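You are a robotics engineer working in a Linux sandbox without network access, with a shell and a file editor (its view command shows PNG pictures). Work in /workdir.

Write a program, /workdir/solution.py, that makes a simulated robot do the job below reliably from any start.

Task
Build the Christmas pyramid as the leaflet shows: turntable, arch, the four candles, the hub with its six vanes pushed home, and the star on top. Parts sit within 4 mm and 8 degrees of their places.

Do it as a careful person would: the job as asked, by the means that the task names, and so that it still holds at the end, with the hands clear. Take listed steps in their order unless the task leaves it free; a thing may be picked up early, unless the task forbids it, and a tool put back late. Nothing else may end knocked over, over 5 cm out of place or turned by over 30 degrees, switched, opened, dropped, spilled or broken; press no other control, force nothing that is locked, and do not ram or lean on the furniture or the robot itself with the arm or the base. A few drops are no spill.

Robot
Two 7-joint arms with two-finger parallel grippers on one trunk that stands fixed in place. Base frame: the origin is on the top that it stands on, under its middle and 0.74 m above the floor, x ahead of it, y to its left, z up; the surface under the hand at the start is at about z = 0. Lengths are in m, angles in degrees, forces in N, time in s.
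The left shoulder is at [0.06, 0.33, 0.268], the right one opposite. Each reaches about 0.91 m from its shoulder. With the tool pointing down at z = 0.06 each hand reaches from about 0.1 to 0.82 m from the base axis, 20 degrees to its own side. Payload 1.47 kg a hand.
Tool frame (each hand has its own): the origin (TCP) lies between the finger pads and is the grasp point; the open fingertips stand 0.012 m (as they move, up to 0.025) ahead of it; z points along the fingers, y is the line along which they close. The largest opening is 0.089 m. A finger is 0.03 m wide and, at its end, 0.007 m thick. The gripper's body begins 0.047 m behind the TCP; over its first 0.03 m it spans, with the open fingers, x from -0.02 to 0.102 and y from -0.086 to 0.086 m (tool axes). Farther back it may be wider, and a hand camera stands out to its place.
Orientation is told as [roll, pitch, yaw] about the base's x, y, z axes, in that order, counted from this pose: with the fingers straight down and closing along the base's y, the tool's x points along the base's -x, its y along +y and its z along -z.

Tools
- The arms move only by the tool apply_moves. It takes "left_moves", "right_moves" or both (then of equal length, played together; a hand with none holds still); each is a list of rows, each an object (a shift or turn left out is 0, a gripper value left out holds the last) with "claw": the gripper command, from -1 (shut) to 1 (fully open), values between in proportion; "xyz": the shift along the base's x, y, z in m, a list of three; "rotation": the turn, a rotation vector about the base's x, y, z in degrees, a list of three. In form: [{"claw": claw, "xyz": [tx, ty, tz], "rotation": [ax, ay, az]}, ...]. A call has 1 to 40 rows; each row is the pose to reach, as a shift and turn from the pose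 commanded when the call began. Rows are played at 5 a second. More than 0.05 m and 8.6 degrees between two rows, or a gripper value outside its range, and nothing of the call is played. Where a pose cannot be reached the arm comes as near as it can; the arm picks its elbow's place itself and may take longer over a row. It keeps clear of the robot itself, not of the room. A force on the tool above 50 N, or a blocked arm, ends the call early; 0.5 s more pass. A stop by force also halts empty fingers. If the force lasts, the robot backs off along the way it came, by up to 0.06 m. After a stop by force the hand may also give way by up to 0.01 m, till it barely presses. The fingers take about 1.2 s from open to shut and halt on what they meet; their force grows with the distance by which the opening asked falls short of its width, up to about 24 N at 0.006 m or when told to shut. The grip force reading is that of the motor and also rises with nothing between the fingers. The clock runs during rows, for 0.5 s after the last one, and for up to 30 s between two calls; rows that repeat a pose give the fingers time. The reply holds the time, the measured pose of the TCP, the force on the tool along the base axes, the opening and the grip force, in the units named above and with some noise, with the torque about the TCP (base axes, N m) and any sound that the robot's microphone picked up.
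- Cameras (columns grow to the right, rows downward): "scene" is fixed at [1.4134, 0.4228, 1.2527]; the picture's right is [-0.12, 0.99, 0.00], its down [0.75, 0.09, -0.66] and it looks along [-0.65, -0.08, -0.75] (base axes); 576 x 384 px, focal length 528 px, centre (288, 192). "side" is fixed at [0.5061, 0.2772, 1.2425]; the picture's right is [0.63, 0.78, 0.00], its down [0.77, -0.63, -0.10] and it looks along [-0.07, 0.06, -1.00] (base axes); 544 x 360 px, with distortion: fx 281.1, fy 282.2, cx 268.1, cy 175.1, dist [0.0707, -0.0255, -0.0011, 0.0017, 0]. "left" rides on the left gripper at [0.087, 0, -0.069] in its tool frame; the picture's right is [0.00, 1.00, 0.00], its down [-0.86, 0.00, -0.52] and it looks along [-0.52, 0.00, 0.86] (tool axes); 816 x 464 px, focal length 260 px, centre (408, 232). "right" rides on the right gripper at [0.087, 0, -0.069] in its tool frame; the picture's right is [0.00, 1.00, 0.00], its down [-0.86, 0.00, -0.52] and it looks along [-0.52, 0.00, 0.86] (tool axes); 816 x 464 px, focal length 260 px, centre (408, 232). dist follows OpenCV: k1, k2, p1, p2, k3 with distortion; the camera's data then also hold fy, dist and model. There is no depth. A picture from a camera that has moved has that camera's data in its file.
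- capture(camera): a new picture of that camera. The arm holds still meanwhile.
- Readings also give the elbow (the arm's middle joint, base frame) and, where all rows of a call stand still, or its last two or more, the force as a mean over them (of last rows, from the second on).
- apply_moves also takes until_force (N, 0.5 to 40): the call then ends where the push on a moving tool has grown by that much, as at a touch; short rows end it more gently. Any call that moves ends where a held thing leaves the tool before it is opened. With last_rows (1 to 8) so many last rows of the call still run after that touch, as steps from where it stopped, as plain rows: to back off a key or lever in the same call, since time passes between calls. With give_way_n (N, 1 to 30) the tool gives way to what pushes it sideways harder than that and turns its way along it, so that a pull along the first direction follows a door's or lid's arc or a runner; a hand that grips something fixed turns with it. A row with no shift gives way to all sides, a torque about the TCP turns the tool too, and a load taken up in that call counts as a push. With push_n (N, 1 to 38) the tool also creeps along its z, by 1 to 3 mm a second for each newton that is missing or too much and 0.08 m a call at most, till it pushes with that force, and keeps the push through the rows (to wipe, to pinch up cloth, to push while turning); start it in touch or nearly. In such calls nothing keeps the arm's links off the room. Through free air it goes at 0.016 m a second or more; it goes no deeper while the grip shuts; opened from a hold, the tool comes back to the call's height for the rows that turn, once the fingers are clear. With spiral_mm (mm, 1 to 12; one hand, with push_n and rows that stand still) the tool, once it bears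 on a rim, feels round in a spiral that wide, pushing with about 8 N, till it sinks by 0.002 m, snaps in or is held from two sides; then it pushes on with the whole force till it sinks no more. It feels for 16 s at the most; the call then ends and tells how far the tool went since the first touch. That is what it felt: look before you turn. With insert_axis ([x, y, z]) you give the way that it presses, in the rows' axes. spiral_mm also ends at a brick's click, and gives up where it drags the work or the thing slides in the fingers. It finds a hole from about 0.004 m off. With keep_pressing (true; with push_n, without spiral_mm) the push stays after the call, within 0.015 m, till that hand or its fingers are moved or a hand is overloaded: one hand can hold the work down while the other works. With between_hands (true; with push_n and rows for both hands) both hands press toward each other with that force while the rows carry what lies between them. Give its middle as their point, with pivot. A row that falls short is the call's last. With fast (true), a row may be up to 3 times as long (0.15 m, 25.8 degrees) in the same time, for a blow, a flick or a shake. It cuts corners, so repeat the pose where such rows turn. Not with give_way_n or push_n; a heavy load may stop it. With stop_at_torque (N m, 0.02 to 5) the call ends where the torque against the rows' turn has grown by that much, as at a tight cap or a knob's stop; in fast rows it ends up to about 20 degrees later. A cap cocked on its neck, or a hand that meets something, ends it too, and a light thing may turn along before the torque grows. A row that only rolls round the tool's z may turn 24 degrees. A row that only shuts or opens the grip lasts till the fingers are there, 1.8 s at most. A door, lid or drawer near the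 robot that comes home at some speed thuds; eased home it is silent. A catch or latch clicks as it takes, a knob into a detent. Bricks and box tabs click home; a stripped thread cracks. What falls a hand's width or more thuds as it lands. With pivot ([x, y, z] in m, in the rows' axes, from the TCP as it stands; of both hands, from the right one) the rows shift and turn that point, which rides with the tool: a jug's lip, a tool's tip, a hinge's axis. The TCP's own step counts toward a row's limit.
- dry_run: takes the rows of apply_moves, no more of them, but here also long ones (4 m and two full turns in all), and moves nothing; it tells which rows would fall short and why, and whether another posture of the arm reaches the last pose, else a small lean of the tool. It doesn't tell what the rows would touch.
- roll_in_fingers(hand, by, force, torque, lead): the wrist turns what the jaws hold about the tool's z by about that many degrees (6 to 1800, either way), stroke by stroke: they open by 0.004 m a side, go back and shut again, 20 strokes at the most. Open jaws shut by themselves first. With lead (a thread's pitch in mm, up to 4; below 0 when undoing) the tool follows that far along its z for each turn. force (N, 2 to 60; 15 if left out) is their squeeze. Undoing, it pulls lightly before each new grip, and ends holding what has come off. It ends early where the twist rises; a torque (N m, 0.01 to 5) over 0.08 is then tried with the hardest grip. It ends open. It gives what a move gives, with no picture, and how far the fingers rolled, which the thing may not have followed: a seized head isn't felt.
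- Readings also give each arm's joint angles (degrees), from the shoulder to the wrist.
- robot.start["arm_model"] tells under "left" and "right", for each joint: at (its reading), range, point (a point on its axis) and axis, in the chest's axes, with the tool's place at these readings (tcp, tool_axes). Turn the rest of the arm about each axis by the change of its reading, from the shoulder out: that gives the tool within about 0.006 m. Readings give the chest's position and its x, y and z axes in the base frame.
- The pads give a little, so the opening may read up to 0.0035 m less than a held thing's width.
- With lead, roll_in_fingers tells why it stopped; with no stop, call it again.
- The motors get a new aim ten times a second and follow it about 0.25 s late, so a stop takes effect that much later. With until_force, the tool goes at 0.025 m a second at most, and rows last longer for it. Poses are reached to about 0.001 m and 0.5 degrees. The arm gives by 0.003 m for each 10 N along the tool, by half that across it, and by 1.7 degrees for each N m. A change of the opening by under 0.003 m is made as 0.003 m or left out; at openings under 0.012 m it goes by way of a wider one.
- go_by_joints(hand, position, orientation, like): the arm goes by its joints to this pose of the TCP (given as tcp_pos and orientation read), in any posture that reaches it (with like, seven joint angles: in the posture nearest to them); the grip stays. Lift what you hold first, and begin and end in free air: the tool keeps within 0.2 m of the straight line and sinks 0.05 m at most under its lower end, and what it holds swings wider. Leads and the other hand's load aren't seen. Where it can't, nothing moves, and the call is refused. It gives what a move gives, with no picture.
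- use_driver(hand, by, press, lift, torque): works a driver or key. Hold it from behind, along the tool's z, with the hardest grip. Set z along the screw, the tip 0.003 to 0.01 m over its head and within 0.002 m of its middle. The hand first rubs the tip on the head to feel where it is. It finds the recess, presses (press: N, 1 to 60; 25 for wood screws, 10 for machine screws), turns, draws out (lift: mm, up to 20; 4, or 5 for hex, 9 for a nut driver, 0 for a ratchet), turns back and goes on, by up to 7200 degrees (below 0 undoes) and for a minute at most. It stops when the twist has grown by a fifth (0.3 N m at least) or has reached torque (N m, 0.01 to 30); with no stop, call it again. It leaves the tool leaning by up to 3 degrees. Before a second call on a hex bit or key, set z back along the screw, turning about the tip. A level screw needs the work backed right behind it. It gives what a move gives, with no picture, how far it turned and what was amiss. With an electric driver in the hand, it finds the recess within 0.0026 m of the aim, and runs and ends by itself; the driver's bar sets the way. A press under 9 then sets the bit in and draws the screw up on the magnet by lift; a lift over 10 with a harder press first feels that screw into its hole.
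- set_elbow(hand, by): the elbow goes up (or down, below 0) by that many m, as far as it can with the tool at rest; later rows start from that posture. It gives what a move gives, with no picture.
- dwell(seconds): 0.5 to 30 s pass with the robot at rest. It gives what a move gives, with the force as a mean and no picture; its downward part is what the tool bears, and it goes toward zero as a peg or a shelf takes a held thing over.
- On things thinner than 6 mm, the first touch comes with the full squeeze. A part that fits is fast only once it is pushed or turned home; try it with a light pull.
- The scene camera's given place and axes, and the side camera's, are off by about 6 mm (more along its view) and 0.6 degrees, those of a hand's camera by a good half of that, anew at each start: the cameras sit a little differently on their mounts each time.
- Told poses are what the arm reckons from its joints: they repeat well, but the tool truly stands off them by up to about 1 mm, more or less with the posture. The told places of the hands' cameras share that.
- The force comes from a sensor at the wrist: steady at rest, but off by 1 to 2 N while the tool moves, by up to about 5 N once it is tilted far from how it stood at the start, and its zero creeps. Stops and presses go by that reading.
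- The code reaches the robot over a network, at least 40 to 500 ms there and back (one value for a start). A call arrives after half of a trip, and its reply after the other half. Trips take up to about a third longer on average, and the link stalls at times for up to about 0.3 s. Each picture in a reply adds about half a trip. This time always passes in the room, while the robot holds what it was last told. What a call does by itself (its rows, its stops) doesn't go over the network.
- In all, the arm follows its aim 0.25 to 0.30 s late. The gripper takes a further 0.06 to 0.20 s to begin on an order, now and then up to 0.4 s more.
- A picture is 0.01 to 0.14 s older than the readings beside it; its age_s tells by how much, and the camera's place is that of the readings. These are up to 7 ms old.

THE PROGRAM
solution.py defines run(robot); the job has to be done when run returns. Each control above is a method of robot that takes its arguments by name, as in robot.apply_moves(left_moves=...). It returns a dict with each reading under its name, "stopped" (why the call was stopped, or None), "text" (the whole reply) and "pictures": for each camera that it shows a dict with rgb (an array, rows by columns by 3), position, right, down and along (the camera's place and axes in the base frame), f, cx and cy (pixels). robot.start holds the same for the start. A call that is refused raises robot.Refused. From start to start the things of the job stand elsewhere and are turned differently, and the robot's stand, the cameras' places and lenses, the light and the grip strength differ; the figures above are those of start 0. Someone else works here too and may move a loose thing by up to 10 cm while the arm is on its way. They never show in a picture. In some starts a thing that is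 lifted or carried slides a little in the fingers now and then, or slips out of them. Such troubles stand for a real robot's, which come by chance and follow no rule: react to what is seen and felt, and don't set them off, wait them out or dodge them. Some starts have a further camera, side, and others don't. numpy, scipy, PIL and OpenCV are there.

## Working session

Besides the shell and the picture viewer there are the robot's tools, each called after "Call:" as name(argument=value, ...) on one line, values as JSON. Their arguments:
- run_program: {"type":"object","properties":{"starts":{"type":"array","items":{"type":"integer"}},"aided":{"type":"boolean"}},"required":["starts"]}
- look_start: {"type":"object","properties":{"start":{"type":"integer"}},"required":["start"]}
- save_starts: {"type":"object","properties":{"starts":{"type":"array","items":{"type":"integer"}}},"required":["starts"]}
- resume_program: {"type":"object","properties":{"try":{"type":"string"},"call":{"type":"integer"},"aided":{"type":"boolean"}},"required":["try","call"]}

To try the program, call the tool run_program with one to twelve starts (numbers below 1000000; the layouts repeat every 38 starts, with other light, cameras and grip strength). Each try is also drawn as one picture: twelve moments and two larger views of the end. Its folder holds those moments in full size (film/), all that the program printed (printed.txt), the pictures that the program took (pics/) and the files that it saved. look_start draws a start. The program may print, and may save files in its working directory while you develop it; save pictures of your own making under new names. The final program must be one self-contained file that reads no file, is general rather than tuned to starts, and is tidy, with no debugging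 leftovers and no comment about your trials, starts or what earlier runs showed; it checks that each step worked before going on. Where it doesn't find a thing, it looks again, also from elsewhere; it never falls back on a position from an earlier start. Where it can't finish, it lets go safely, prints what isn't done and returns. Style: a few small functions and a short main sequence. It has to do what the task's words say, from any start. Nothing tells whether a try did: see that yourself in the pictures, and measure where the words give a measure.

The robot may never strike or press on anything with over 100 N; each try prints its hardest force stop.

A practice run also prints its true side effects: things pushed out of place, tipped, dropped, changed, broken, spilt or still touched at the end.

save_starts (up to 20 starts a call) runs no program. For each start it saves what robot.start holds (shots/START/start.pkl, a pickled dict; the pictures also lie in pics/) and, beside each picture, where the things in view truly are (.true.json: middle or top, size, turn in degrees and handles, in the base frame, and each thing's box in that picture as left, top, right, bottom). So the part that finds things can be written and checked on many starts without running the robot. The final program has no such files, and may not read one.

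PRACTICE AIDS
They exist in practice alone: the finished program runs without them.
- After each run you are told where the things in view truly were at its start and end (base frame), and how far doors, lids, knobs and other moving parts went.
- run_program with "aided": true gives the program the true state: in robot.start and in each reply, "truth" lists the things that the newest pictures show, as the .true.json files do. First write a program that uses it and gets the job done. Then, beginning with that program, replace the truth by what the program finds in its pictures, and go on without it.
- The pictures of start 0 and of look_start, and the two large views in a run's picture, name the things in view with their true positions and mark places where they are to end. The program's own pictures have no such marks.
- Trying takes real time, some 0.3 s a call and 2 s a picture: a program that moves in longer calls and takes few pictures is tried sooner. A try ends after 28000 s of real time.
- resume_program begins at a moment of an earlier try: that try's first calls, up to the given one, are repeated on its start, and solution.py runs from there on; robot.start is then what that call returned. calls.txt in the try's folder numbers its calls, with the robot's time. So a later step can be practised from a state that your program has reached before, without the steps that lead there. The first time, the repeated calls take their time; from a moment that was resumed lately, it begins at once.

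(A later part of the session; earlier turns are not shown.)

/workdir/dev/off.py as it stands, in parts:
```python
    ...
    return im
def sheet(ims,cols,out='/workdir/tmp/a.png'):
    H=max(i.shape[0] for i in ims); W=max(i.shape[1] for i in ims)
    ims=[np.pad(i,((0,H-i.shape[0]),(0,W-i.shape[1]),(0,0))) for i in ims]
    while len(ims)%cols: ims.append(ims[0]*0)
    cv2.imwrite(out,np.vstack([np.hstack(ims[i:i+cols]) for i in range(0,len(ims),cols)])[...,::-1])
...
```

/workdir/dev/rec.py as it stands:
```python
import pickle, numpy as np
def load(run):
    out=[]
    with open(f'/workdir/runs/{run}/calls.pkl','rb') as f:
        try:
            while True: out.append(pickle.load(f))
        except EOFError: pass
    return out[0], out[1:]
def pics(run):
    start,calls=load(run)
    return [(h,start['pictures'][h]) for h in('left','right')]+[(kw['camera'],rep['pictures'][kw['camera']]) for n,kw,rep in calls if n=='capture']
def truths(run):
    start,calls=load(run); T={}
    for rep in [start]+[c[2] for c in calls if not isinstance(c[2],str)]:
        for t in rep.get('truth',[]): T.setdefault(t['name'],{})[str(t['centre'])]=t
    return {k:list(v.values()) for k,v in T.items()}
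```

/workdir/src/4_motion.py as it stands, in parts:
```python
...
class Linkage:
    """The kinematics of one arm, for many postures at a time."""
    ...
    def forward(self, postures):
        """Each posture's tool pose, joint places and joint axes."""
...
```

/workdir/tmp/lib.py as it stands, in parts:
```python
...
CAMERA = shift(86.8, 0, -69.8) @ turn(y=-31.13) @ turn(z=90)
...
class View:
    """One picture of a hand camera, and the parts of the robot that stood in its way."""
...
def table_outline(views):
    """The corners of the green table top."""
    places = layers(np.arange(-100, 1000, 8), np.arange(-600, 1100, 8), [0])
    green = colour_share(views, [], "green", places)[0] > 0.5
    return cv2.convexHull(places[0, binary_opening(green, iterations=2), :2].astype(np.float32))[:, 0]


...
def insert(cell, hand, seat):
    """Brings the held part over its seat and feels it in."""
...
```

```bash
cd /workdir && grep -c REFUSED runs/019_start38/log.txt runs/019_start57/log.txt runs/019_start50/log.txt runs/019_start2/log.txt; grep -h REFUSED runs/019*/log.txt | cut -c1-330 | sed 's/[0-9.-]\+/#/g' | sort | uniq -c | sort -rn | head; grep -v "^ *File\|~~" runs/019_start57/log.txt | cut -c1-200 | tail -n +48 | head -24; tail -22 runs/019_start50/log.txt | cut -c1-240 | head -12
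```

```text
runs/019_start38/log.txt:52
runs/019_start57/log.txt:27
runs/019_start50/log.txt:0
runs/019_start2/log.txt:0
     79    REFUSED go_by_joints it found no way there; nothing moved
   off [ 0.31  0.84 20.44] [ 0.23 -0.16  0.28] slip [1.25 0.01 8.97] [-0.    0.12 -0.06]
   [33 121s/2.4] apply_m right t=62.4 [398.7 235.6 235. ] [0.4, -0.4, -134.9] F [-0.6, 0.1, -0.7] w 6.0  
   [34 130s/8.7] apply_m right t=67.9 [399.3 236.1 213.7] [0.3, -0.3, -135.4] F [-0.4, -0.1, 1.7] w 6.0  
   height 0.0884060094974295
   [35 132s/2.3] apply_m right t=69.4 [399.4 236.1 212.8] [0.3, -0.3, -135.4] F [-0.5, -0.3, 0.4] w 44.9  
   [36 134s/2.3] apply_m right t=71.5 [399.6 236.1 257.7] [0.3, -0.3, -135.4] F [-0.4, -0.4, -0.1] w 44.9  
   [37 136s/1.4] capture right
   see turntable 0.69 [401.1 235.4  22. ] y44.3 t0.2 e[ 1.2 -1.2  0. ] | base 0.79 [400.6 235.2  -0.1] y44.8 t0.3 e[ 0.6 -1.7  0.4]
   seated [ 0.45 -0.22  0.11] [ 0.2   0.06 -0.57]
===== arch
choose arch right 57 pitch 0 8
   [38 137s/1.3] apply_m right t=72.9 [399.6 236.  257.6] [0.3, -0.3, -135.4] F [-0.6, -0.4, 0.1] w 44.9  
   [39 139s/1.7] go_by_j right t=74.7 [313.5 105.8 380.1] [0.7, 0.0, -134.8] F [-0.4, -0.1, 0.1] w 44.9 [57  7  4 84 -1 90 15] 
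   REFUSED go_by_joints it found no way there; nothing moved
   [40 141s/1.6] go_by_j right t=76.3 [263.2  25.  400.3] [1.1, 0.2, -134.8] F [-0.2, -0.2, 0.3] w 44.9 [ 56 -12   4 101   0  91  15] 
   REFUSED go_by_joints it found no way there; nothing moved
   [41 143s/1.3] go_by_j right t=77.5 [239.2 -16.6 399.3] [1.0, 0.2, -134.8] F [-0.5, -0.2, 0.3] w 44.9 [ 55 -21   4 110   0  91  14] 
   REFUSED go_by_joints it found no way there; nothing moved
   [42 145s/1.3] go_by_j right t=78.8 [191.7  25.9 365. ] [0.1, 0.0, -137.7] F [-0.3, -0.1, 0.5] w 44.9 [ 66 -19   3 113   1  85  26] 
   REFUSED go_by_joints it found no way there; nothing moved
   [43 146s/1.4] go_by_j right t=80.2 [135.4  81.5 329.6] [0.0, 0.0, -140.4] F [-0.6, -0.4, 0.3] w 44.9 [ 76 -12   3 113   1  79  40] 
   REFUSED go_by_joints it found no way there; nothing moved
   [44 148s/1.2] go_by_j right t=81.4 [126.5  31.3 364.2] [-0.1, 0.3, -140.4] F [-0.5, -0.4, 0.2] w 44.9 [ 76 -21   3 116   1  85  39] 
   REFUSED go_by_joints it found no way there; nothing moved
   see hub 0.87 [464.   53.7   0.7] y28.0 t0.2 e[0.  0.8 0.7]
   [144 444s/1.9] apply_m left t=262.7 [464.3  53.9  55. ] [0.2, 0.3, -91.7] F [-0.2, -0.1, 0.0] w 75.5  
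   [145 446s/1.6] capture left
   see hub 0.82 [464.1  53.9   0.7] y27.9 t0.3 e[0.1 1.  0.7]
   [146 449s/3.3] apply_m left t=266.1 [464.6  53.8  30.2] [-0.2, -0.1, -92.3] F [-0.2, -0.1, -0.2] w 75.5  
   [147 452s/2.8] apply_m left t=268.2 [464.3  53.9  30.2] [-0.2, -0.1, -92.3] F [-0.1, -0.1, 0.0] w 64.6  
Traceback (most recent call last):
  File "solution.py", line 1046, in run
    try: plain_run(Recorder(robot, *REPLAY))
         ~~~~~~~~~^^^^^^^^^^^^^^^^^^^^^^^^^^
  File "solution.py", line 977, in run
    install(cell, hub, Frame(shift(z=176), turntable), cell.hands)
```

```bash
cd /workdir && cat > dev/fits.py <<'E'
# fits.py run scale x0,y0,x1,y1 cols n...: crops (in camera pixels) of the saved overlays
import sys,cv2,numpy as np
run,sc,b,cols=sys.argv[1],float(sys.argv[2]),[2*int(x) for x in sys.argv[3].split(',')],int(sys.argv[4]); ims=[]
for n in sys.argv[5:]:
    full=cv2.imread(f'/workdir/runs/{run}/fit_{int(n):03d}.jpg')
    for k in range(0,len(full),928):
        im=cv2.resize(full[k:k+928][b[1]:b[3],b[0]:b[2]],None,fx=sc/2,fy=sc/2,interpolation=cv2.INTER_AREA if sc<2 else cv2.INTER_CUBIC); cv2.putText(im,n,(4,14),0,.5,(0,255,255),1); ims.append(im)
while len(ims)%cols: ims.append(ims[0]*0)
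cv2.imwrite('/workdir/tmp/a.png',np.vstack([np.hstack(ims[i:i+cols]) for i in range(0,len(ims),cols)]))
E
python dev/fits.py 019_start2 2.6 320,130,500,400 3 74 112 118; grep -A400 "===== arch" runs/019_start38/log.txt | grep -v capture | cut -c1-150 | head -30;  grep -A400 "===== arch" runs/019_start57/log.txt | grep go_by_j | grep -v REF| cut -c1-150 | tail -8
```

```text
===== arch
choose arch right 60 pitch 0 8
   [36 126s/1.2] apply_m right t=69.2 [399.6 237.7 258.3] [-0.2, -0.2, -104.7] F [-0.2, 0.4, -0.1] w 44.9  
   [37 129s/2.6] go_by_j right t=71.3 [214.1 112.8 361.2] [0.5, 0.0, -118.4] F [0.0, 0.5, -0.5] w 44.9 [66 -2  5 97  0 85  9] 
   REFUSED go_by_joints it found no way there; nothing moved
   [38 131s/1.5] go_by_j right t=72.8 [188.3  39.8 385.4] [0.7, 0.0, -118.8] F [-0.2, 0.4, -0.7] w 44.9 [ 65 -16   5 107   1  88   9] 
   REFUSED go_by_joints it found no way there; nothing moved
   [39 132s/1.4] go_by_j right t=74.1 [153.4  50.4 363.8] [0.5, 0.1, -125.6] F [-0.1, 0.1, -0.4] w 44.9 [ 72 -16   4 111   1  85  21] 
   REFUSED go_by_joints it found no way there; nothing moved
   [40 135s/2.0] go_by_j right t=75.5 [153.2  51.5 433.9] [0.4, 0.1, -125.6] F [0.0, 0.2, -0.5] w 44.9 [ 71 -13   5  97   1  96  21] 
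   REFUSED go_by_joints it found no way there; nothing moved
   [41 137s/1.4] go_by_j right t=77.0 [145.9  12.5 415.1] [0.4, 0.1, -125.6] F [0.2, 0.0, -0.3] w 44.9 [ 70 -22   4 107   1  94  20] 
   REFUSED go_by_joints it found no way there; nothing moved
   [42 138s/1.2] go_by_j right t=78.4 [143.3 -27.1 390.4] [0.0, -0.2, -125.5] F [0.0, 0.2, 0.0] w 44.9 [ 72 -30   2 118   1  92  19] 
   REFUSED go_by_joints it found no way there; nothing moved
   [43 140s/1.4] go_by_j right t=79.8 [143.4 -27.2 460.1] [0.1, -0.2, -125.5] F [0.2, 0.3, -0.8] w 44.9 [ 71 -25   2 102   1 103  19] 
   REFUSED go_by_joints it found no way there; nothing moved
   [44 142s/1.5] go_by_j right t=81.2 [143.4 -27.2 530.3] [0.1, -0.2, -125.5] F [0.5, 0.2, -0.5] w 44.9 [ 70 -18   3  83   1 115  19] 
   REFUSED go_by_joints it found no way there; nothing moved
   REFUSED go_by_joints it found no way there; nothing moved
   [45 145s/1.7] go_by_j right t=83.1 [143.8 -26.8 600.5] [0.1, -0.3, -125.5] F [0.3, 0.1, -0.6] w 44.9 [ 69  -4   5  53   0 131  20] 
   REFUSED go_by_joints it found no way there; nothing moved
   REFUSED go_by_joints it found no way there; nothing moved
   REFUSED go_by_joints it found no way there; nothing moved
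   [46 148s/2.0] go_by_j right t=85.7 [120.   94.2 333.8] [0.2, -0.2, -132.5] F [0.2, 0.2, -0.4] w 44.9 [ 76 -10   5 110   1  80  34] 
   REFUSED go_by_joints it found no way there; nothing moved
   REFUSED go_by_joints it found no way there; nothing moved
   [47 150s/1.4] go_by_j right t=87.2 [119.9  95.3 403.7] [0.1, -0.1, -132.5] F [0.2, 0.1, -0.2] w 44.9 [76 -8  6 96  1 91 34] 
   REFUSED go_by_joints it found no way there; nothing moved
   REFUSED go_by_joints it found no way there; nothing moved
   [50 161s/2.4] go_by_j right t=90.4 [134.6  83.4 388.2] [-0.1, 0.1, -140.5] F [-0.2, -0.2, 0.1] w 44.9 [ 77 -10   3 102   0  88  40] 
   [51 163s/1.4] go_by_j right t=91.9 [135.5  83.6 459. ] [-0.2, 0.2, -140.5] F [-0.5, -0.2, 0.5] w 44.9 [ 76  -6   4  85   0 101  40] 
   [52 165s/1.4] go_by_j right t=93.5 [135.3  83.7 528.6] [-0.1, 0.1, -140.5] F [-0.5, -0.1, 0.4] w 44.9 [ 75   3   5  62   0 115  40] 
   [53 167s/1.7] go_by_j right t=95.1 [151.  167.3 498.2] [0.0, 0.0, -140.5] F [-0.4, 0.1, 0.5] w 44.9 [ 77  23   6  40  -2 118  41] 
   [54 171s/3.1] go_by_j right t=97.8 [135.9  81.6 329.6] [-0.1, 0.1, -140.5] F [-0.5, -0.3, 0.2] w 44.9 [ 77 -12   2 113   0  79  40] 
   [55 173s/1.3] go_by_j right t=99.0 [126.5  31.7 363.7] [-0.1, 0.2, -140.5] F [-0.3, -0.1, 0.3] w 44.9 [ 77 -21   2 116   1  85  39] 
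   [56 175s/1.8] go_by_j right t=100.7 [126.2  32.2 514.1] [-0.1, 0.2, -140.5] F [-0.3, -0.3, 0.4] w 44.9 [ 74 -10   4  79   1 111  39] 
   [57 177s/1.3] go_by_j right t=102.5 [126.2  31.6 583.7] [-0.1, 0.1, -140.5] F [-0.1, 0.0, 0.0] w 44.9 [ 74   4   6  48   0 128  40] 
```

View /workdir/tmp/a.png

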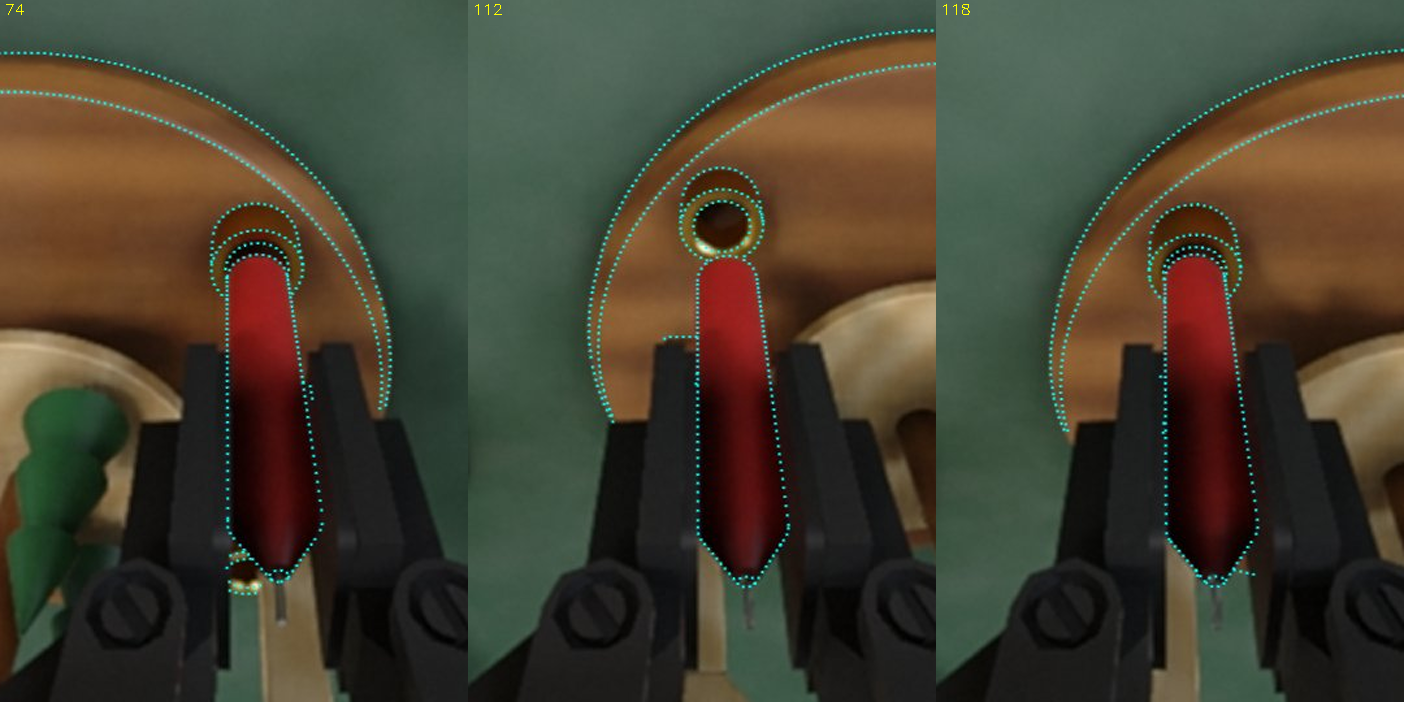

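View /workdir/runs/019_start2/film.png

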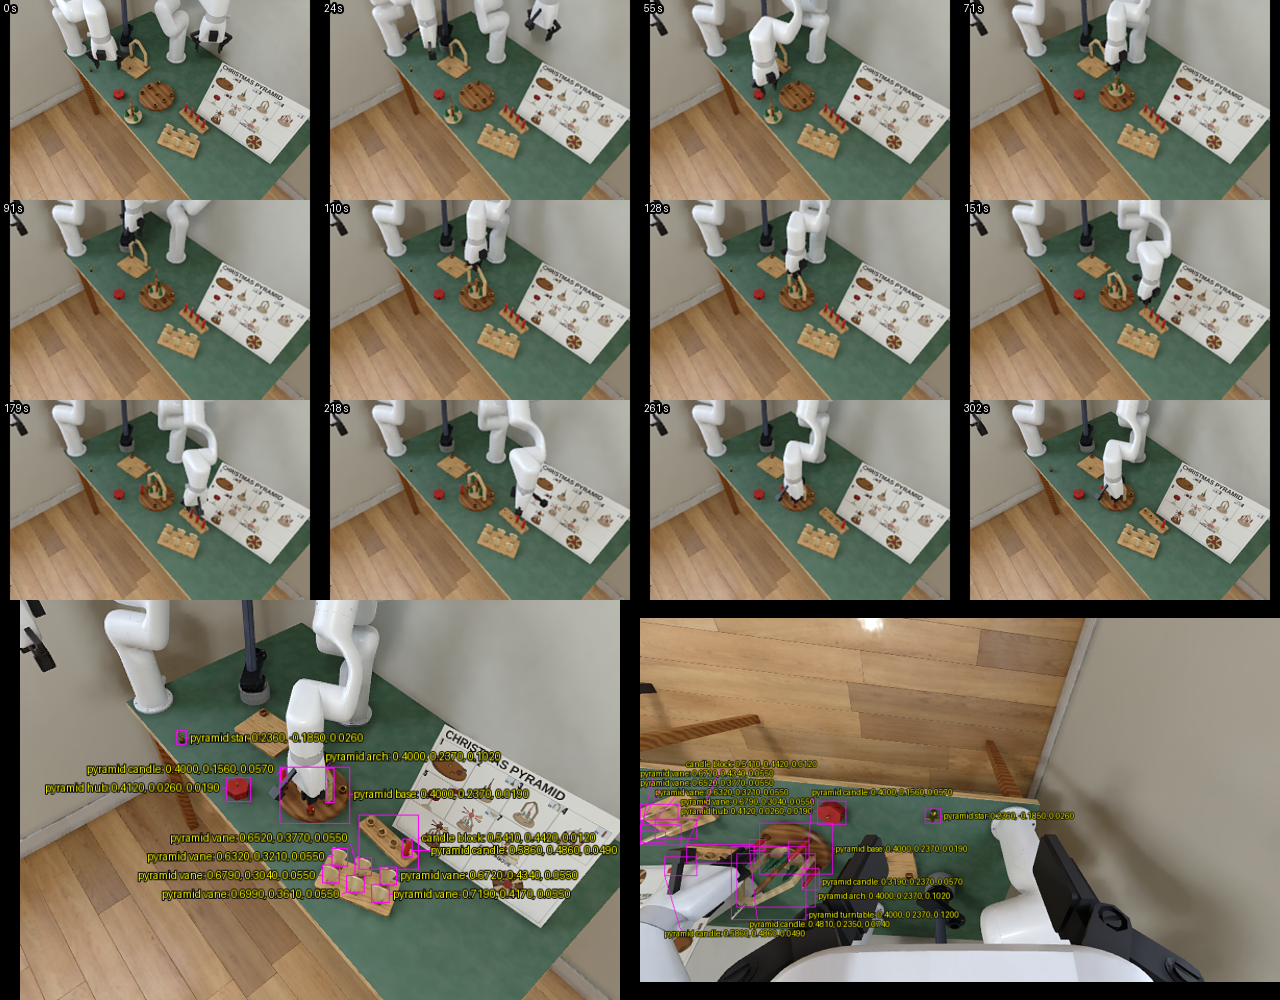

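```bash
cd /workdir && cat > tmp/t7.py <<'E'
import sys,pickle; sys.path.insert(0,'/workdir/dev')
from off import *
d,n=np.array([1,1,0])/2**.5,np.array([-1,1,0])/2**.5
out=[]
for k in range(38):
    st=pickle.load(open(f'/workdir/shots/{k}/start.pkl','rb')); v=View(st['pictures']['scene'],CAMERA)
    t=table_outline([v]); L=Linkage(st,'left'),Linkage(st,'right')
    out.append(np.r_[(t@d[:2]).min(),(t@d[:2]).max(),(t@n[:2]).min(),(t@n[:2]).max(),L[0].points[1],L[1].points[1]])
out=np.array(out); print(out[:,:4].T.round()); print(out.min(0),out.max(0))
st,calls=load('019_start2'); L=Linkage(st,'left')
for name,kw,rep in calls:
    if name!='capture' and not isinstance(rep,str):
        q=np.array(rep['left_joint angles']); T,J,A=L.forward(q); e=J[0,3]
        if e@n>290 or 'leant' in rep['text']: print(q,'elbow',e,'n',round(e@n),'j2',round(J[0,2]@n),'j4',round(J[0,4]@n), np.array(rep['left_elbow'])*1000,[l for l in rep['text'].split('\n') if 'leant' in l])
print(L.forward([0,0,0,90,0,90,0])[1],L.forward([0,0,0,90,0,90,0])[0][0,:3,3])
st,calls=load('019_start57'); L=Linkage(st,'right'); seen=set()
for run in('019_start57','019_start38'):
  st,calls=load(run)
  for name,kw,rep in calls:
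    if name=='go_by_joints' and kw['hand']=='right' and kw['position'][1]>.1 and kw['position'][0]<.2:
        key=(isinstance(rep,str),tuple(np.round(kw['position'],2)))
        if key not in seen: seen.add(key); print('REF' if key[0] else 'ok ',np.array(kw['position'])*1000,np.round(kw['orientation']),np.round(kw['like']))
  print([c[2]['left_joint angles'] for c in calls if c[0]=='go_by_joints' and not isinstance(c[2],str)][-1])
E
python tmp/t7.py
```

```text
[[-235. -223. -263. -235. -212. -144. -223. -144. -257. -173. -139. -122. -252. -178. -263. -178. -297. -206. -257. -206. -184. -223. -218. -201. -212. -257.  -88. -235. -212. -229. -235. -201.
  -212. -235. -252. -229. -229. -190.]
 [1146. 1123. 1129. 1146. 1146. 1146. 1146. 1134. 1151. 1129. 1146. 1083.  948. 1129. 1146. 1179. 1004. 1140. 1038. 1066. 1100. 1151. 1072.  953. 1089. 1061. 1095. 1095. 1140. 1140. 1083. 1151.
  1095. 1044. 1146. 1140. 1072. 1123.]
 [-365. -348. -348. -354. -348. -348. -354. -331. -325. -371. -337. -342. -342. -348. -337. -337. -342. -337. -337. -348. -348. -331. -354. -337. -348. -337. -354. -354. -376. -359. -359. -348.
  -342. -337. -342. -354. -331. -354.]
 [ 359.  387.  387.  393.  382.  387.  371.  410.  427.  365.  404.  387.  286.  387.  416.  410.  393.  404.  416.  404.  387.  404.  371.  325.  376.  382.  371.  365.  354.  365.  376.  382.
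   399.  416.  399.  387.  416.  371.]]
[-296.98  947.52 -376.18  285.67   59.77  329.69  267.8    59.63 -330.31  267.8 ] [ -87.68 1179.45 -325.27  427.09   60.27  330.09  268.2    60.13 -329.91  268.2 ]
[ 17.4 -38.9  -0.7 135.5  -0.4  83.6  26.6] elbow [-76.23 373.42 529.09] n 318 j2 354 j4 10 [-77. 374. 529.] []
[ 42.8 -30.4   0.4 118.3   0.   91.7 -86.9] elbow [-15.65 399.7  547.38] n 294 j2 339 j4 -46 [-15.8 400.1 547. ] []
[ 70.2 -45.7  -0.5 150.9  -0.9  75.5 -56.7] elbow [  2.   492.96 510.31] n 347 j2 381 j4 29 [  2.  493.1 510. ] ['the left upper arm leant on something, up to 40 N']
[ 70.2 -45.8  -0.4 155.7  -0.2  71.2 -56.5] elbow [  1.77 493.33 510.  ] n 348 j2 381 j4 32 [  2.  493.1 510. ] ['the left upper arm leant on something, up to 58 N']
[ 70.4 -45.3   0.  162.    0.3  63.4 -56.6] elbow [  2.71 491.41 511.51] n 346 j2 379 j4 38 [  2.  490.9 511. ] ['the left upper arm leant on something, up to 36 N']
[ 70.3 -45.7   0.3 162.3   0.1  63.4 -56.4] elbow [  1.59 492.81 510.31] n 347 j2 380 j4 40 [  0.9 492.9 510.1] ['the left upper arm leant on something, up to 10 N']
[ 70.3 -45.7   0.2 160.3   0.2  66.3 -56.5] elbow [  1.68 492.84 510.31] n 347 j2 380 j4 37 [  0.9 492.9 510.1] ['the left upper arm leant on something, up to 58 N']
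[ 68.6 -37.9   1.  112.4   0.6 106.4 -57.2] elbow [  8.76 458.68 531.55] n 318 j2 356 j4 37 [  9.  459.  530.9] ['the left upper arm leant on something, up to 22 N']
[  4.7 -38.2   9.  123.2   5.8  94.8 147.4] elbow [-80.48 333.32 530.42] n 293 j2 329 j4 7 [-81.  333.2 530.1] []
[  4.5 -39.6  13.8 155.1   9.8  64.3 146.1] elbow [-87.85 329.09 526.36] n 295 j2 333 j4 5 [-87.9 328.9 526.1] []
[  3.  -39.3  15.5 154.   10.2  65.2 145.7] elbow [-86.8  323.65 526.88] n 290 j2 329 j4 0 [-86.9 324.  527.1] []
[[[ 60.17 329.99 268.1 ]
  [ 60.17 329.99 268.1 ]
  [ 60.15 329.94 561.15]
  [112.66 329.95 561.1 ]
  [455.16 329.86 638.62]
  [455.16 329.86 638.62]
  [531.16 329.86 541.62]]] [531.16 329.88 391.82]
REF [151.53 167.14 238.82] [   0.    0. -140.] [ 80.   6.  -0. 107.   0.  66.  40.]
REF [151.52 167.11 308.74] [  -0.    0. -140.] [80.  5. -0. 98.  0. 77. 40.]
ok  [151.53 167.13 388.81] [  -0.    0. -140.] [80.  7. -0. 82.  0. 91. 40.]
ok  [151.77 167.12 457.95] [   0.   -0. -141.] [ 79.  14.   1.  61.  -0. 105.  40.]
ok  [151.52 167.12 498.79] [  -0.    0. -140.] [ 80.  23.  -0.  39.   0. 118.  40.]
[-32.7, -30.0, -1.4, 118.1, -0.8, 91.9, -79.0]
REF [134.16 190.98 239.2 ] [   0.   -0. -132.] [ 82.  10.  -0. 102.   0.  67.  34.]
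REF [134.15 190.93 309.12] [  -0.    0. -132.] [82.  9. -0. 92.  0. 78. 34.]
REF [134.16 190.96 389.19] [  -0.    0. -132.] [82. 12. -0. 76.  0. 92. 34.]
[-33.0, -30.1, -1.4, 118.1, -0.6, 91.8, -79.4]
```

```bash
cd /workdir; ls; wc -l src/*.py dev/*.py; cat src/1_geometry.py src/2_things.py
```

```text
__pycache__
dev
pics
runs
shots
solution.py
src
start0
tmp
  171 src/1_geometry.py
   56 src/2_things.py
  202 src/3_sight.py
  258 src/4_motion.py
   90 src/5_cell.py
  204 src/6_job.py
   50 dev/base.py
   11 dev/caps.py
   91 dev/core.py
   17 dev/ex1.py
   44 dev/ex2.py
   46 dev/ex3.py
   41 dev/ex4.py
   59 dev/fake.py
    9 dev/fits.py
   30 dev/kin.py
   78 dev/meas.py
   36 dev/off.py
   11 dev/p1.py
   14 dev/p2.py
   23 dev/p3.py
   13 dev/p4.py
   12 dev/p5.py
    6 dev/p6.py
   10 dev/p7.py
   16 dev/rec.py
   16 dev/sheet.py
   12 dev/survey.py
   66 dev/tail.py
    8 dev/truth.py
   94 dev/vis.py
 1794 total
"""Builds the Christmas pyramid from the parts on the table, as the leaflet shows.

Every thing is a small solid model. It is found by its colour in the pictures of the hand cameras
and then fitted to their edges; the same models keep the arms clear. Lengths are in mm, angles in
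degrees, and a pose is a 4 x 4 matrix.
"""
import itertools
from collections import namedtuple

import cv2
import numpy as np
from numpy.linalg import inv, norm
from scipy.ndimage import binary_opening, maximum_filter
from scipy.sparse.csgraph import dijkstra
from scipy.spatial.distance import cdist
from scipy.spatial.transform import Rotation


class Trouble(Exception):
    """A step did not work."""


# ---------------------------------------------------------------- geometry

def pose(at=(0, 0, 0), turn=(0, 0, 0)):
    T = np.eye(4)
    T[:3, :3], T[:3, 3] = Rotation.from_rotvec(turn, degrees=True).as_matrix(), at
    return T


def pose_of_axes(at, axes):
    return pose(at, Rotation.from_matrix(np.transpose(axes)).as_rotvec(degrees=True))


def shift(x=0, y=0, z=0):
    return pose((x, y, z))


def turn(x=0, y=0, z=0):
    return pose(turn=(x, y, z))


def turn_of(T):
    return Rotation.from_matrix(T[..., :3, :3]).as_rotvec(degrees=True)


def yaw_of(T):
    return np.degrees(np.arctan2(T[1, 0], T[0, 0]))


def tilt_of(T):
    return np.degrees(np.arccos(np.clip(T[2, 2], -1, 1)))


def level(T):
    """The pose set upright, if it leans only a little."""
    return shift(*T[:3, 3]) @ turn(z=yaw_of(T)) if tilt_of(T) < 10 else T


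def apply(T, points):
    return np.asarray(points) @ np.swapaxes(T[..., :3, :3], -1, -2) + T[..., None, :3, 3]


def unit(v):
    return v / np.maximum(norm(v, axis=-1, keepdims=True), 1e-9)


class Frame:
    """A pose within a parent frame. With a shape it is a thing that is seen and kept clear of."""

    def __init__(self, local=np.eye(4), parent=None, shape=None):
        self.local, self.parent, self.shape = local, parent, shape

    @property
    def pose(self):
        return self.parent.pose @ self.local if self.parent else self.local

    @property
    def chain(self):
        """This frame and those that carry it."""
        return [self, *(self.parent.chain if self.parent else ())]

    def rides_on(self, frame):
        return frame in self.chain

    def attach(self, parent):
        self.local, self.parent = inv(parent.pose) @ self.pose if parent else self.pose, parent


class Shape:
    """Convex solids, each a stack of corner loops, and marks: (loop, normal) drawn on their faces."""

    def __init__(self, solids, marks=()):
        self.solids = [np.asarray(loops, float) for loops in solids]
        edges, planes = zip(*map(self.edges_and_planes, self.solids))
        self.planes = np.vstack(planes)
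        self.first = np.cumsum([0] + [len(p) for p in planes[:-1]])
        corners = np.vstack([loops.reshape(-1, 3) for loops in self.solids])
        self.centre = (corners.min(0) + corners.max(0)) / 2
        self.radius = norm(corners - self.centre, axis=1).max()
        edges = np.vstack(edges)
        middle, seam = edges[:, :2].mean(1), False
        for face, across in ((edges[:, 2], edges[:, 3]), (edges[:, 3], edges[:, 2])):
            under, over = (self.distance(middle + 0.6 * across + k * face) for k in (-0.6, 0.6))
            seam = seam | ((under < 0) & (over > 0))
        drawn = [np.stack([loop, np.roll(loop, -1, 0), loop * 0 + n, loop * 0 + n], 1) for loop, n in marks]
        self.start, self.end, self.face1, self.face2 = np.vstack([edges[~seam], *drawn]).transpose(1, 0, 2)
        self.sharp = (self.face1 * self.face2).sum(1) < 0.6
        self.sharp[(~seam).sum():] = True

    @staticmethod
    def edges_and_planes(loops):
        """Edges as (start, end, normal, normal) and bounding planes as (normal, offset)."""
        after = np.roll(loops, -1, 1)
        sides = unit(np.cross(after[:-1] - loops[1:], after[1:] - loops[:-1]))
        caps = unit(np.cross(loops, after).sum(1))[[0, -1], None].repeat(loops.shape[1], 1)
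        faces, on = np.vstack([caps[:1], sides, caps[1:]]), np.vstack([loops[:1], loops])
        faces *= np.sign(((on - loops.mean((0, 1))) * faces).sum(2))[..., None]
        around = np.stack([loops, after, faces[:-1], faces[1:]], 2)
        along = np.stack([loops[:-1], loops[1:], faces[1:-1], np.roll(faces[1:-1], 1, 1)], 2)
        planes = np.dstack([faces, (faces * on).sum(2)]).reshape(-1, 4)
        return np.vstack([around, along]).reshape(-1, 4, 3), np.unique(planes.round(5), axis=0)

    def distance(self, points):
        """A lower bound of each point's distance from the shape, below zero inside it."""
        return np.maximum.reduceat(points @ self.planes[:, :3].T - self.planes[:, 3], self.first, 1).min(1)

    def hides(self, eye, points):
        """Which of the points have the shape between them and the eye."""
        rays = points - eye
        hidden = norm(np.cross(unit(rays), self.centre - eye), axis=1) < self.radius
        rate = rays[hidden] @ self.planes[:, :3].T + 1e-9
        cut = (self.planes[:, 3] - 0.2 - self.planes[:, :3] @ eye) / rate
        enters = np.maximum.reduceat(np.where(rate < 0, cut, 0), self.first, 1).clip(0)
        leaves = np.minimum.reduceat(np.where(rate > 0, cut, 1), self.first, 1).clip(None, 1)
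        hidden[hidden] = (enters < leaves).any(1)
        return hidden


def ring(r, z, x=0, y=0, n=24):
    a = (np.arange(n) + 0.5) * 2 * np.pi / n
    return np.c_[x + r * np.cos(a), y + r * np.sin(a), np.full(n, z)]


def oblong(w, d, z, x=0, y=0):
    return np.array([(x + i * w / 2, y + j * d / 2, z) for i, j in ((1, 1), (-1, 1), (-1, -1), (1, -1))])


def lathe(profile, x=0, y=0, n=24):
    return np.array([ring(r, z, x, y, n) for r, z in profile])


def box(w, d, z0, z1, x=0, y=0):
    return np.array([oblong(w, d, z, x, y) for z in (z0, z1)])


def slab(w, d, corner=6):
    """A board with rounded corners."""
    loops = lathe([(corner, 0), (corner, 12)], n=16)
    return loops + np.sign(loops) * (w / 2 - corner, d / 2 - corner, 0)


def plate(outline, thickness, y=0):
    """An outline in the x-z plane, given a thickness."""
    return np.array([[(x, y + side * thickness / 2, z) for x, z in outline] for side in (-1, 1)])


def mirrored(half):
    return half + [(-x, z) for x, z in reversed(half)]


# ---------------------------------------------------------------- the things, each with its foot at z = 0

UP = (0, 0, 1)
SIDES = (-1, 1)
CUPS = [(57.3 * i, 57.3 * j) for i in SIDES for j in SIDES]
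COLLARS = (-63, -21, 21, 63)
HOUSINGS = [(x, 25 * j) for j in SIDES for x in (-60, 0, 60)]
SLOTS = [turn(z=a) @ shift(28, 0, 14) @ turn(x=35) @ turn(y=90) @ turn(z=-90) for a in range(0, 360, 60)]
TREES = [(31 * np.cos(a), 31 * np.sin(a)) for a in np.radians((90, 210, 330))]
BOUGHS = ([(12.4, 33), (4.7, 48)], [(9.9, 48), (3.4, 65)], [(6.9, 65), (0.3, 82)])

BASE = Shape(
    [lathe([(99.8, 1), (99.8, 12.4), (95.8, 20)], n=64), lathe([(9, 20), (9, 38)]),
     *(box(20.4, 22.2, 20, 38, 64 * i) for i in SIDES), *(lathe([(10.85, 20), (10.85, 34)], *c) for c in CUPS)],
    [(ring(3.3, 38), UP), *((oblong(12.8, 14.8, 38, 64 * i), UP) for i in SIDES),
     *((ring(7.5, 34, *c), UP) for c in CUPS)])
TURNTABLE = Shape(
    [lathe([(46, 20), (46, 26)], n=48), lathe([(6.9, 26), (6.9, 128), (3.5, 136)]), lathe([(3, 0), (3, 20)], n=12),
     lathe([(3, 136), (3, 191.5), (1.2, 196)], n=12), *(lathe(b, *t, n=16) for t in TREES for b in BOUGHS)])
ARCH = Shape(
    [box(32, 14, 150, 164),
     *(plate([(58 * i, 0), (70 * i, 0), (70 * i, 106), (58 * i, 100.5)], 14) for i in SIDES),
     *(plate([(58 * i, 100.5), (70 * i, 106), (16 * i, 164), (16 * i, 150)], 14) for i in SIDES)],
    [(ring(3.55, 164), UP)])
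CANDLE = Shape([lathe([(7, 0), (7, 66), (1.3, 74.5)])])
HUB = Shape(
    [lathe([(32.33, 0), (32.33, 26)], n=6), lathe([(2.9, 26), (2.9, 38)], n=12)],
    [(apply(slot, oblong(12.6, 3.6, 0)), slot[:3, 2]) for slot in SLOTS])
VANE = Shape([plate(mirrored([(6, 18), (21, 73.5), (14, 86)]), 3), box(12, 3, 0, 18)])
STAR = Shape(
    [lathe([(7.8, 0), (7.8, 13.5), (2, 22)]),
     *(apply(shift(z=30) @ turn(y=a), plate([(0, 0), (5.3, 7.3), (0, 21), (-5.3, 7.3)], 4)) for a in range(0, 360, 72))])
BOARD = Shape(
    [slab(180, 130), lathe([(8, 12), (8, 30)], 0, -35), *(box(20.4, 22.2, 12, 30, 64 * i, 45) for i in SIDES)])
BLOCK = Shape([slab(170, 55), *(lathe([(11, 12), (11, 24)], x) for x in COLLARS)])
RACK = Shape([slab(190, 95, 8), *(box(20, 11, 12, 24, *h) for h in HOUSINGS)])
LEAFLET = Shape([[oblong(420, 3, 0, 0, -95), oblong(420, 3, 266, 0, 52)], box(420, 192, 0, 2)])
TRUNK = Shape(
    [lathe([(53, 0), (53, 140)], n=12), lathe([(27, 140), (27, 900)], n=12),
     *(lathe([(65, 0), (65, 300)], 60, 330 * i, n=12) for i in SIDES)])

LOOKS = {  # the turn after which it looks the same, and its colour at some heights
    BASE: (180, {16: "wood"}), TURNTABLE: (120, {24: "wood", 36: "fir", 52: "fir"}), HUB: (60, {8: "red", 22: "red"}),
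    STAR: (180, {4: "wood", 12: "wood", 30: "wood"}), BOARD: (360, {10: "wood"}), BLOCK: (180, {10: "wood"}),
    RACK: (180, {10: "wood"}), LEAFLET: (360, {1: "white"})}
NAMES = {BASE: "base", TURNTABLE: "turntable", ARCH: "arch", CANDLE: "candle", HUB: "hub", VANE: "vane", STAR: "star",
         BOARD: "parts board", BLOCK: "candle block", RACK: "vane rack", LEAFLET: "leaflet"}

# How a part is handled: its width and the opening for it, the height of the grip, the turns between
# equal grasps and between equal seatings, how deep it goes into its seat and with what push (N).
Kind = namedtuple("Kind", "width opening height grasp_turn seat_turn depth push")
KINDS = {TURNTABLE: Kind(6, 45, 183, 30, 30, 16, 3), ARCH: Kind(14, 45, 158, 180, 180, 48, 5),
         CANDLE: Kind(14, 36, 58, 30, 30, 14, 5), HUB: Kind(56, 76, 20, 60, 30, 20, 3),
         VANE: Kind(3, 25, 68, 180, 180, 15, 8), STAR: Kind(4, 30, 36, 180, 60, 12, 3)}
```

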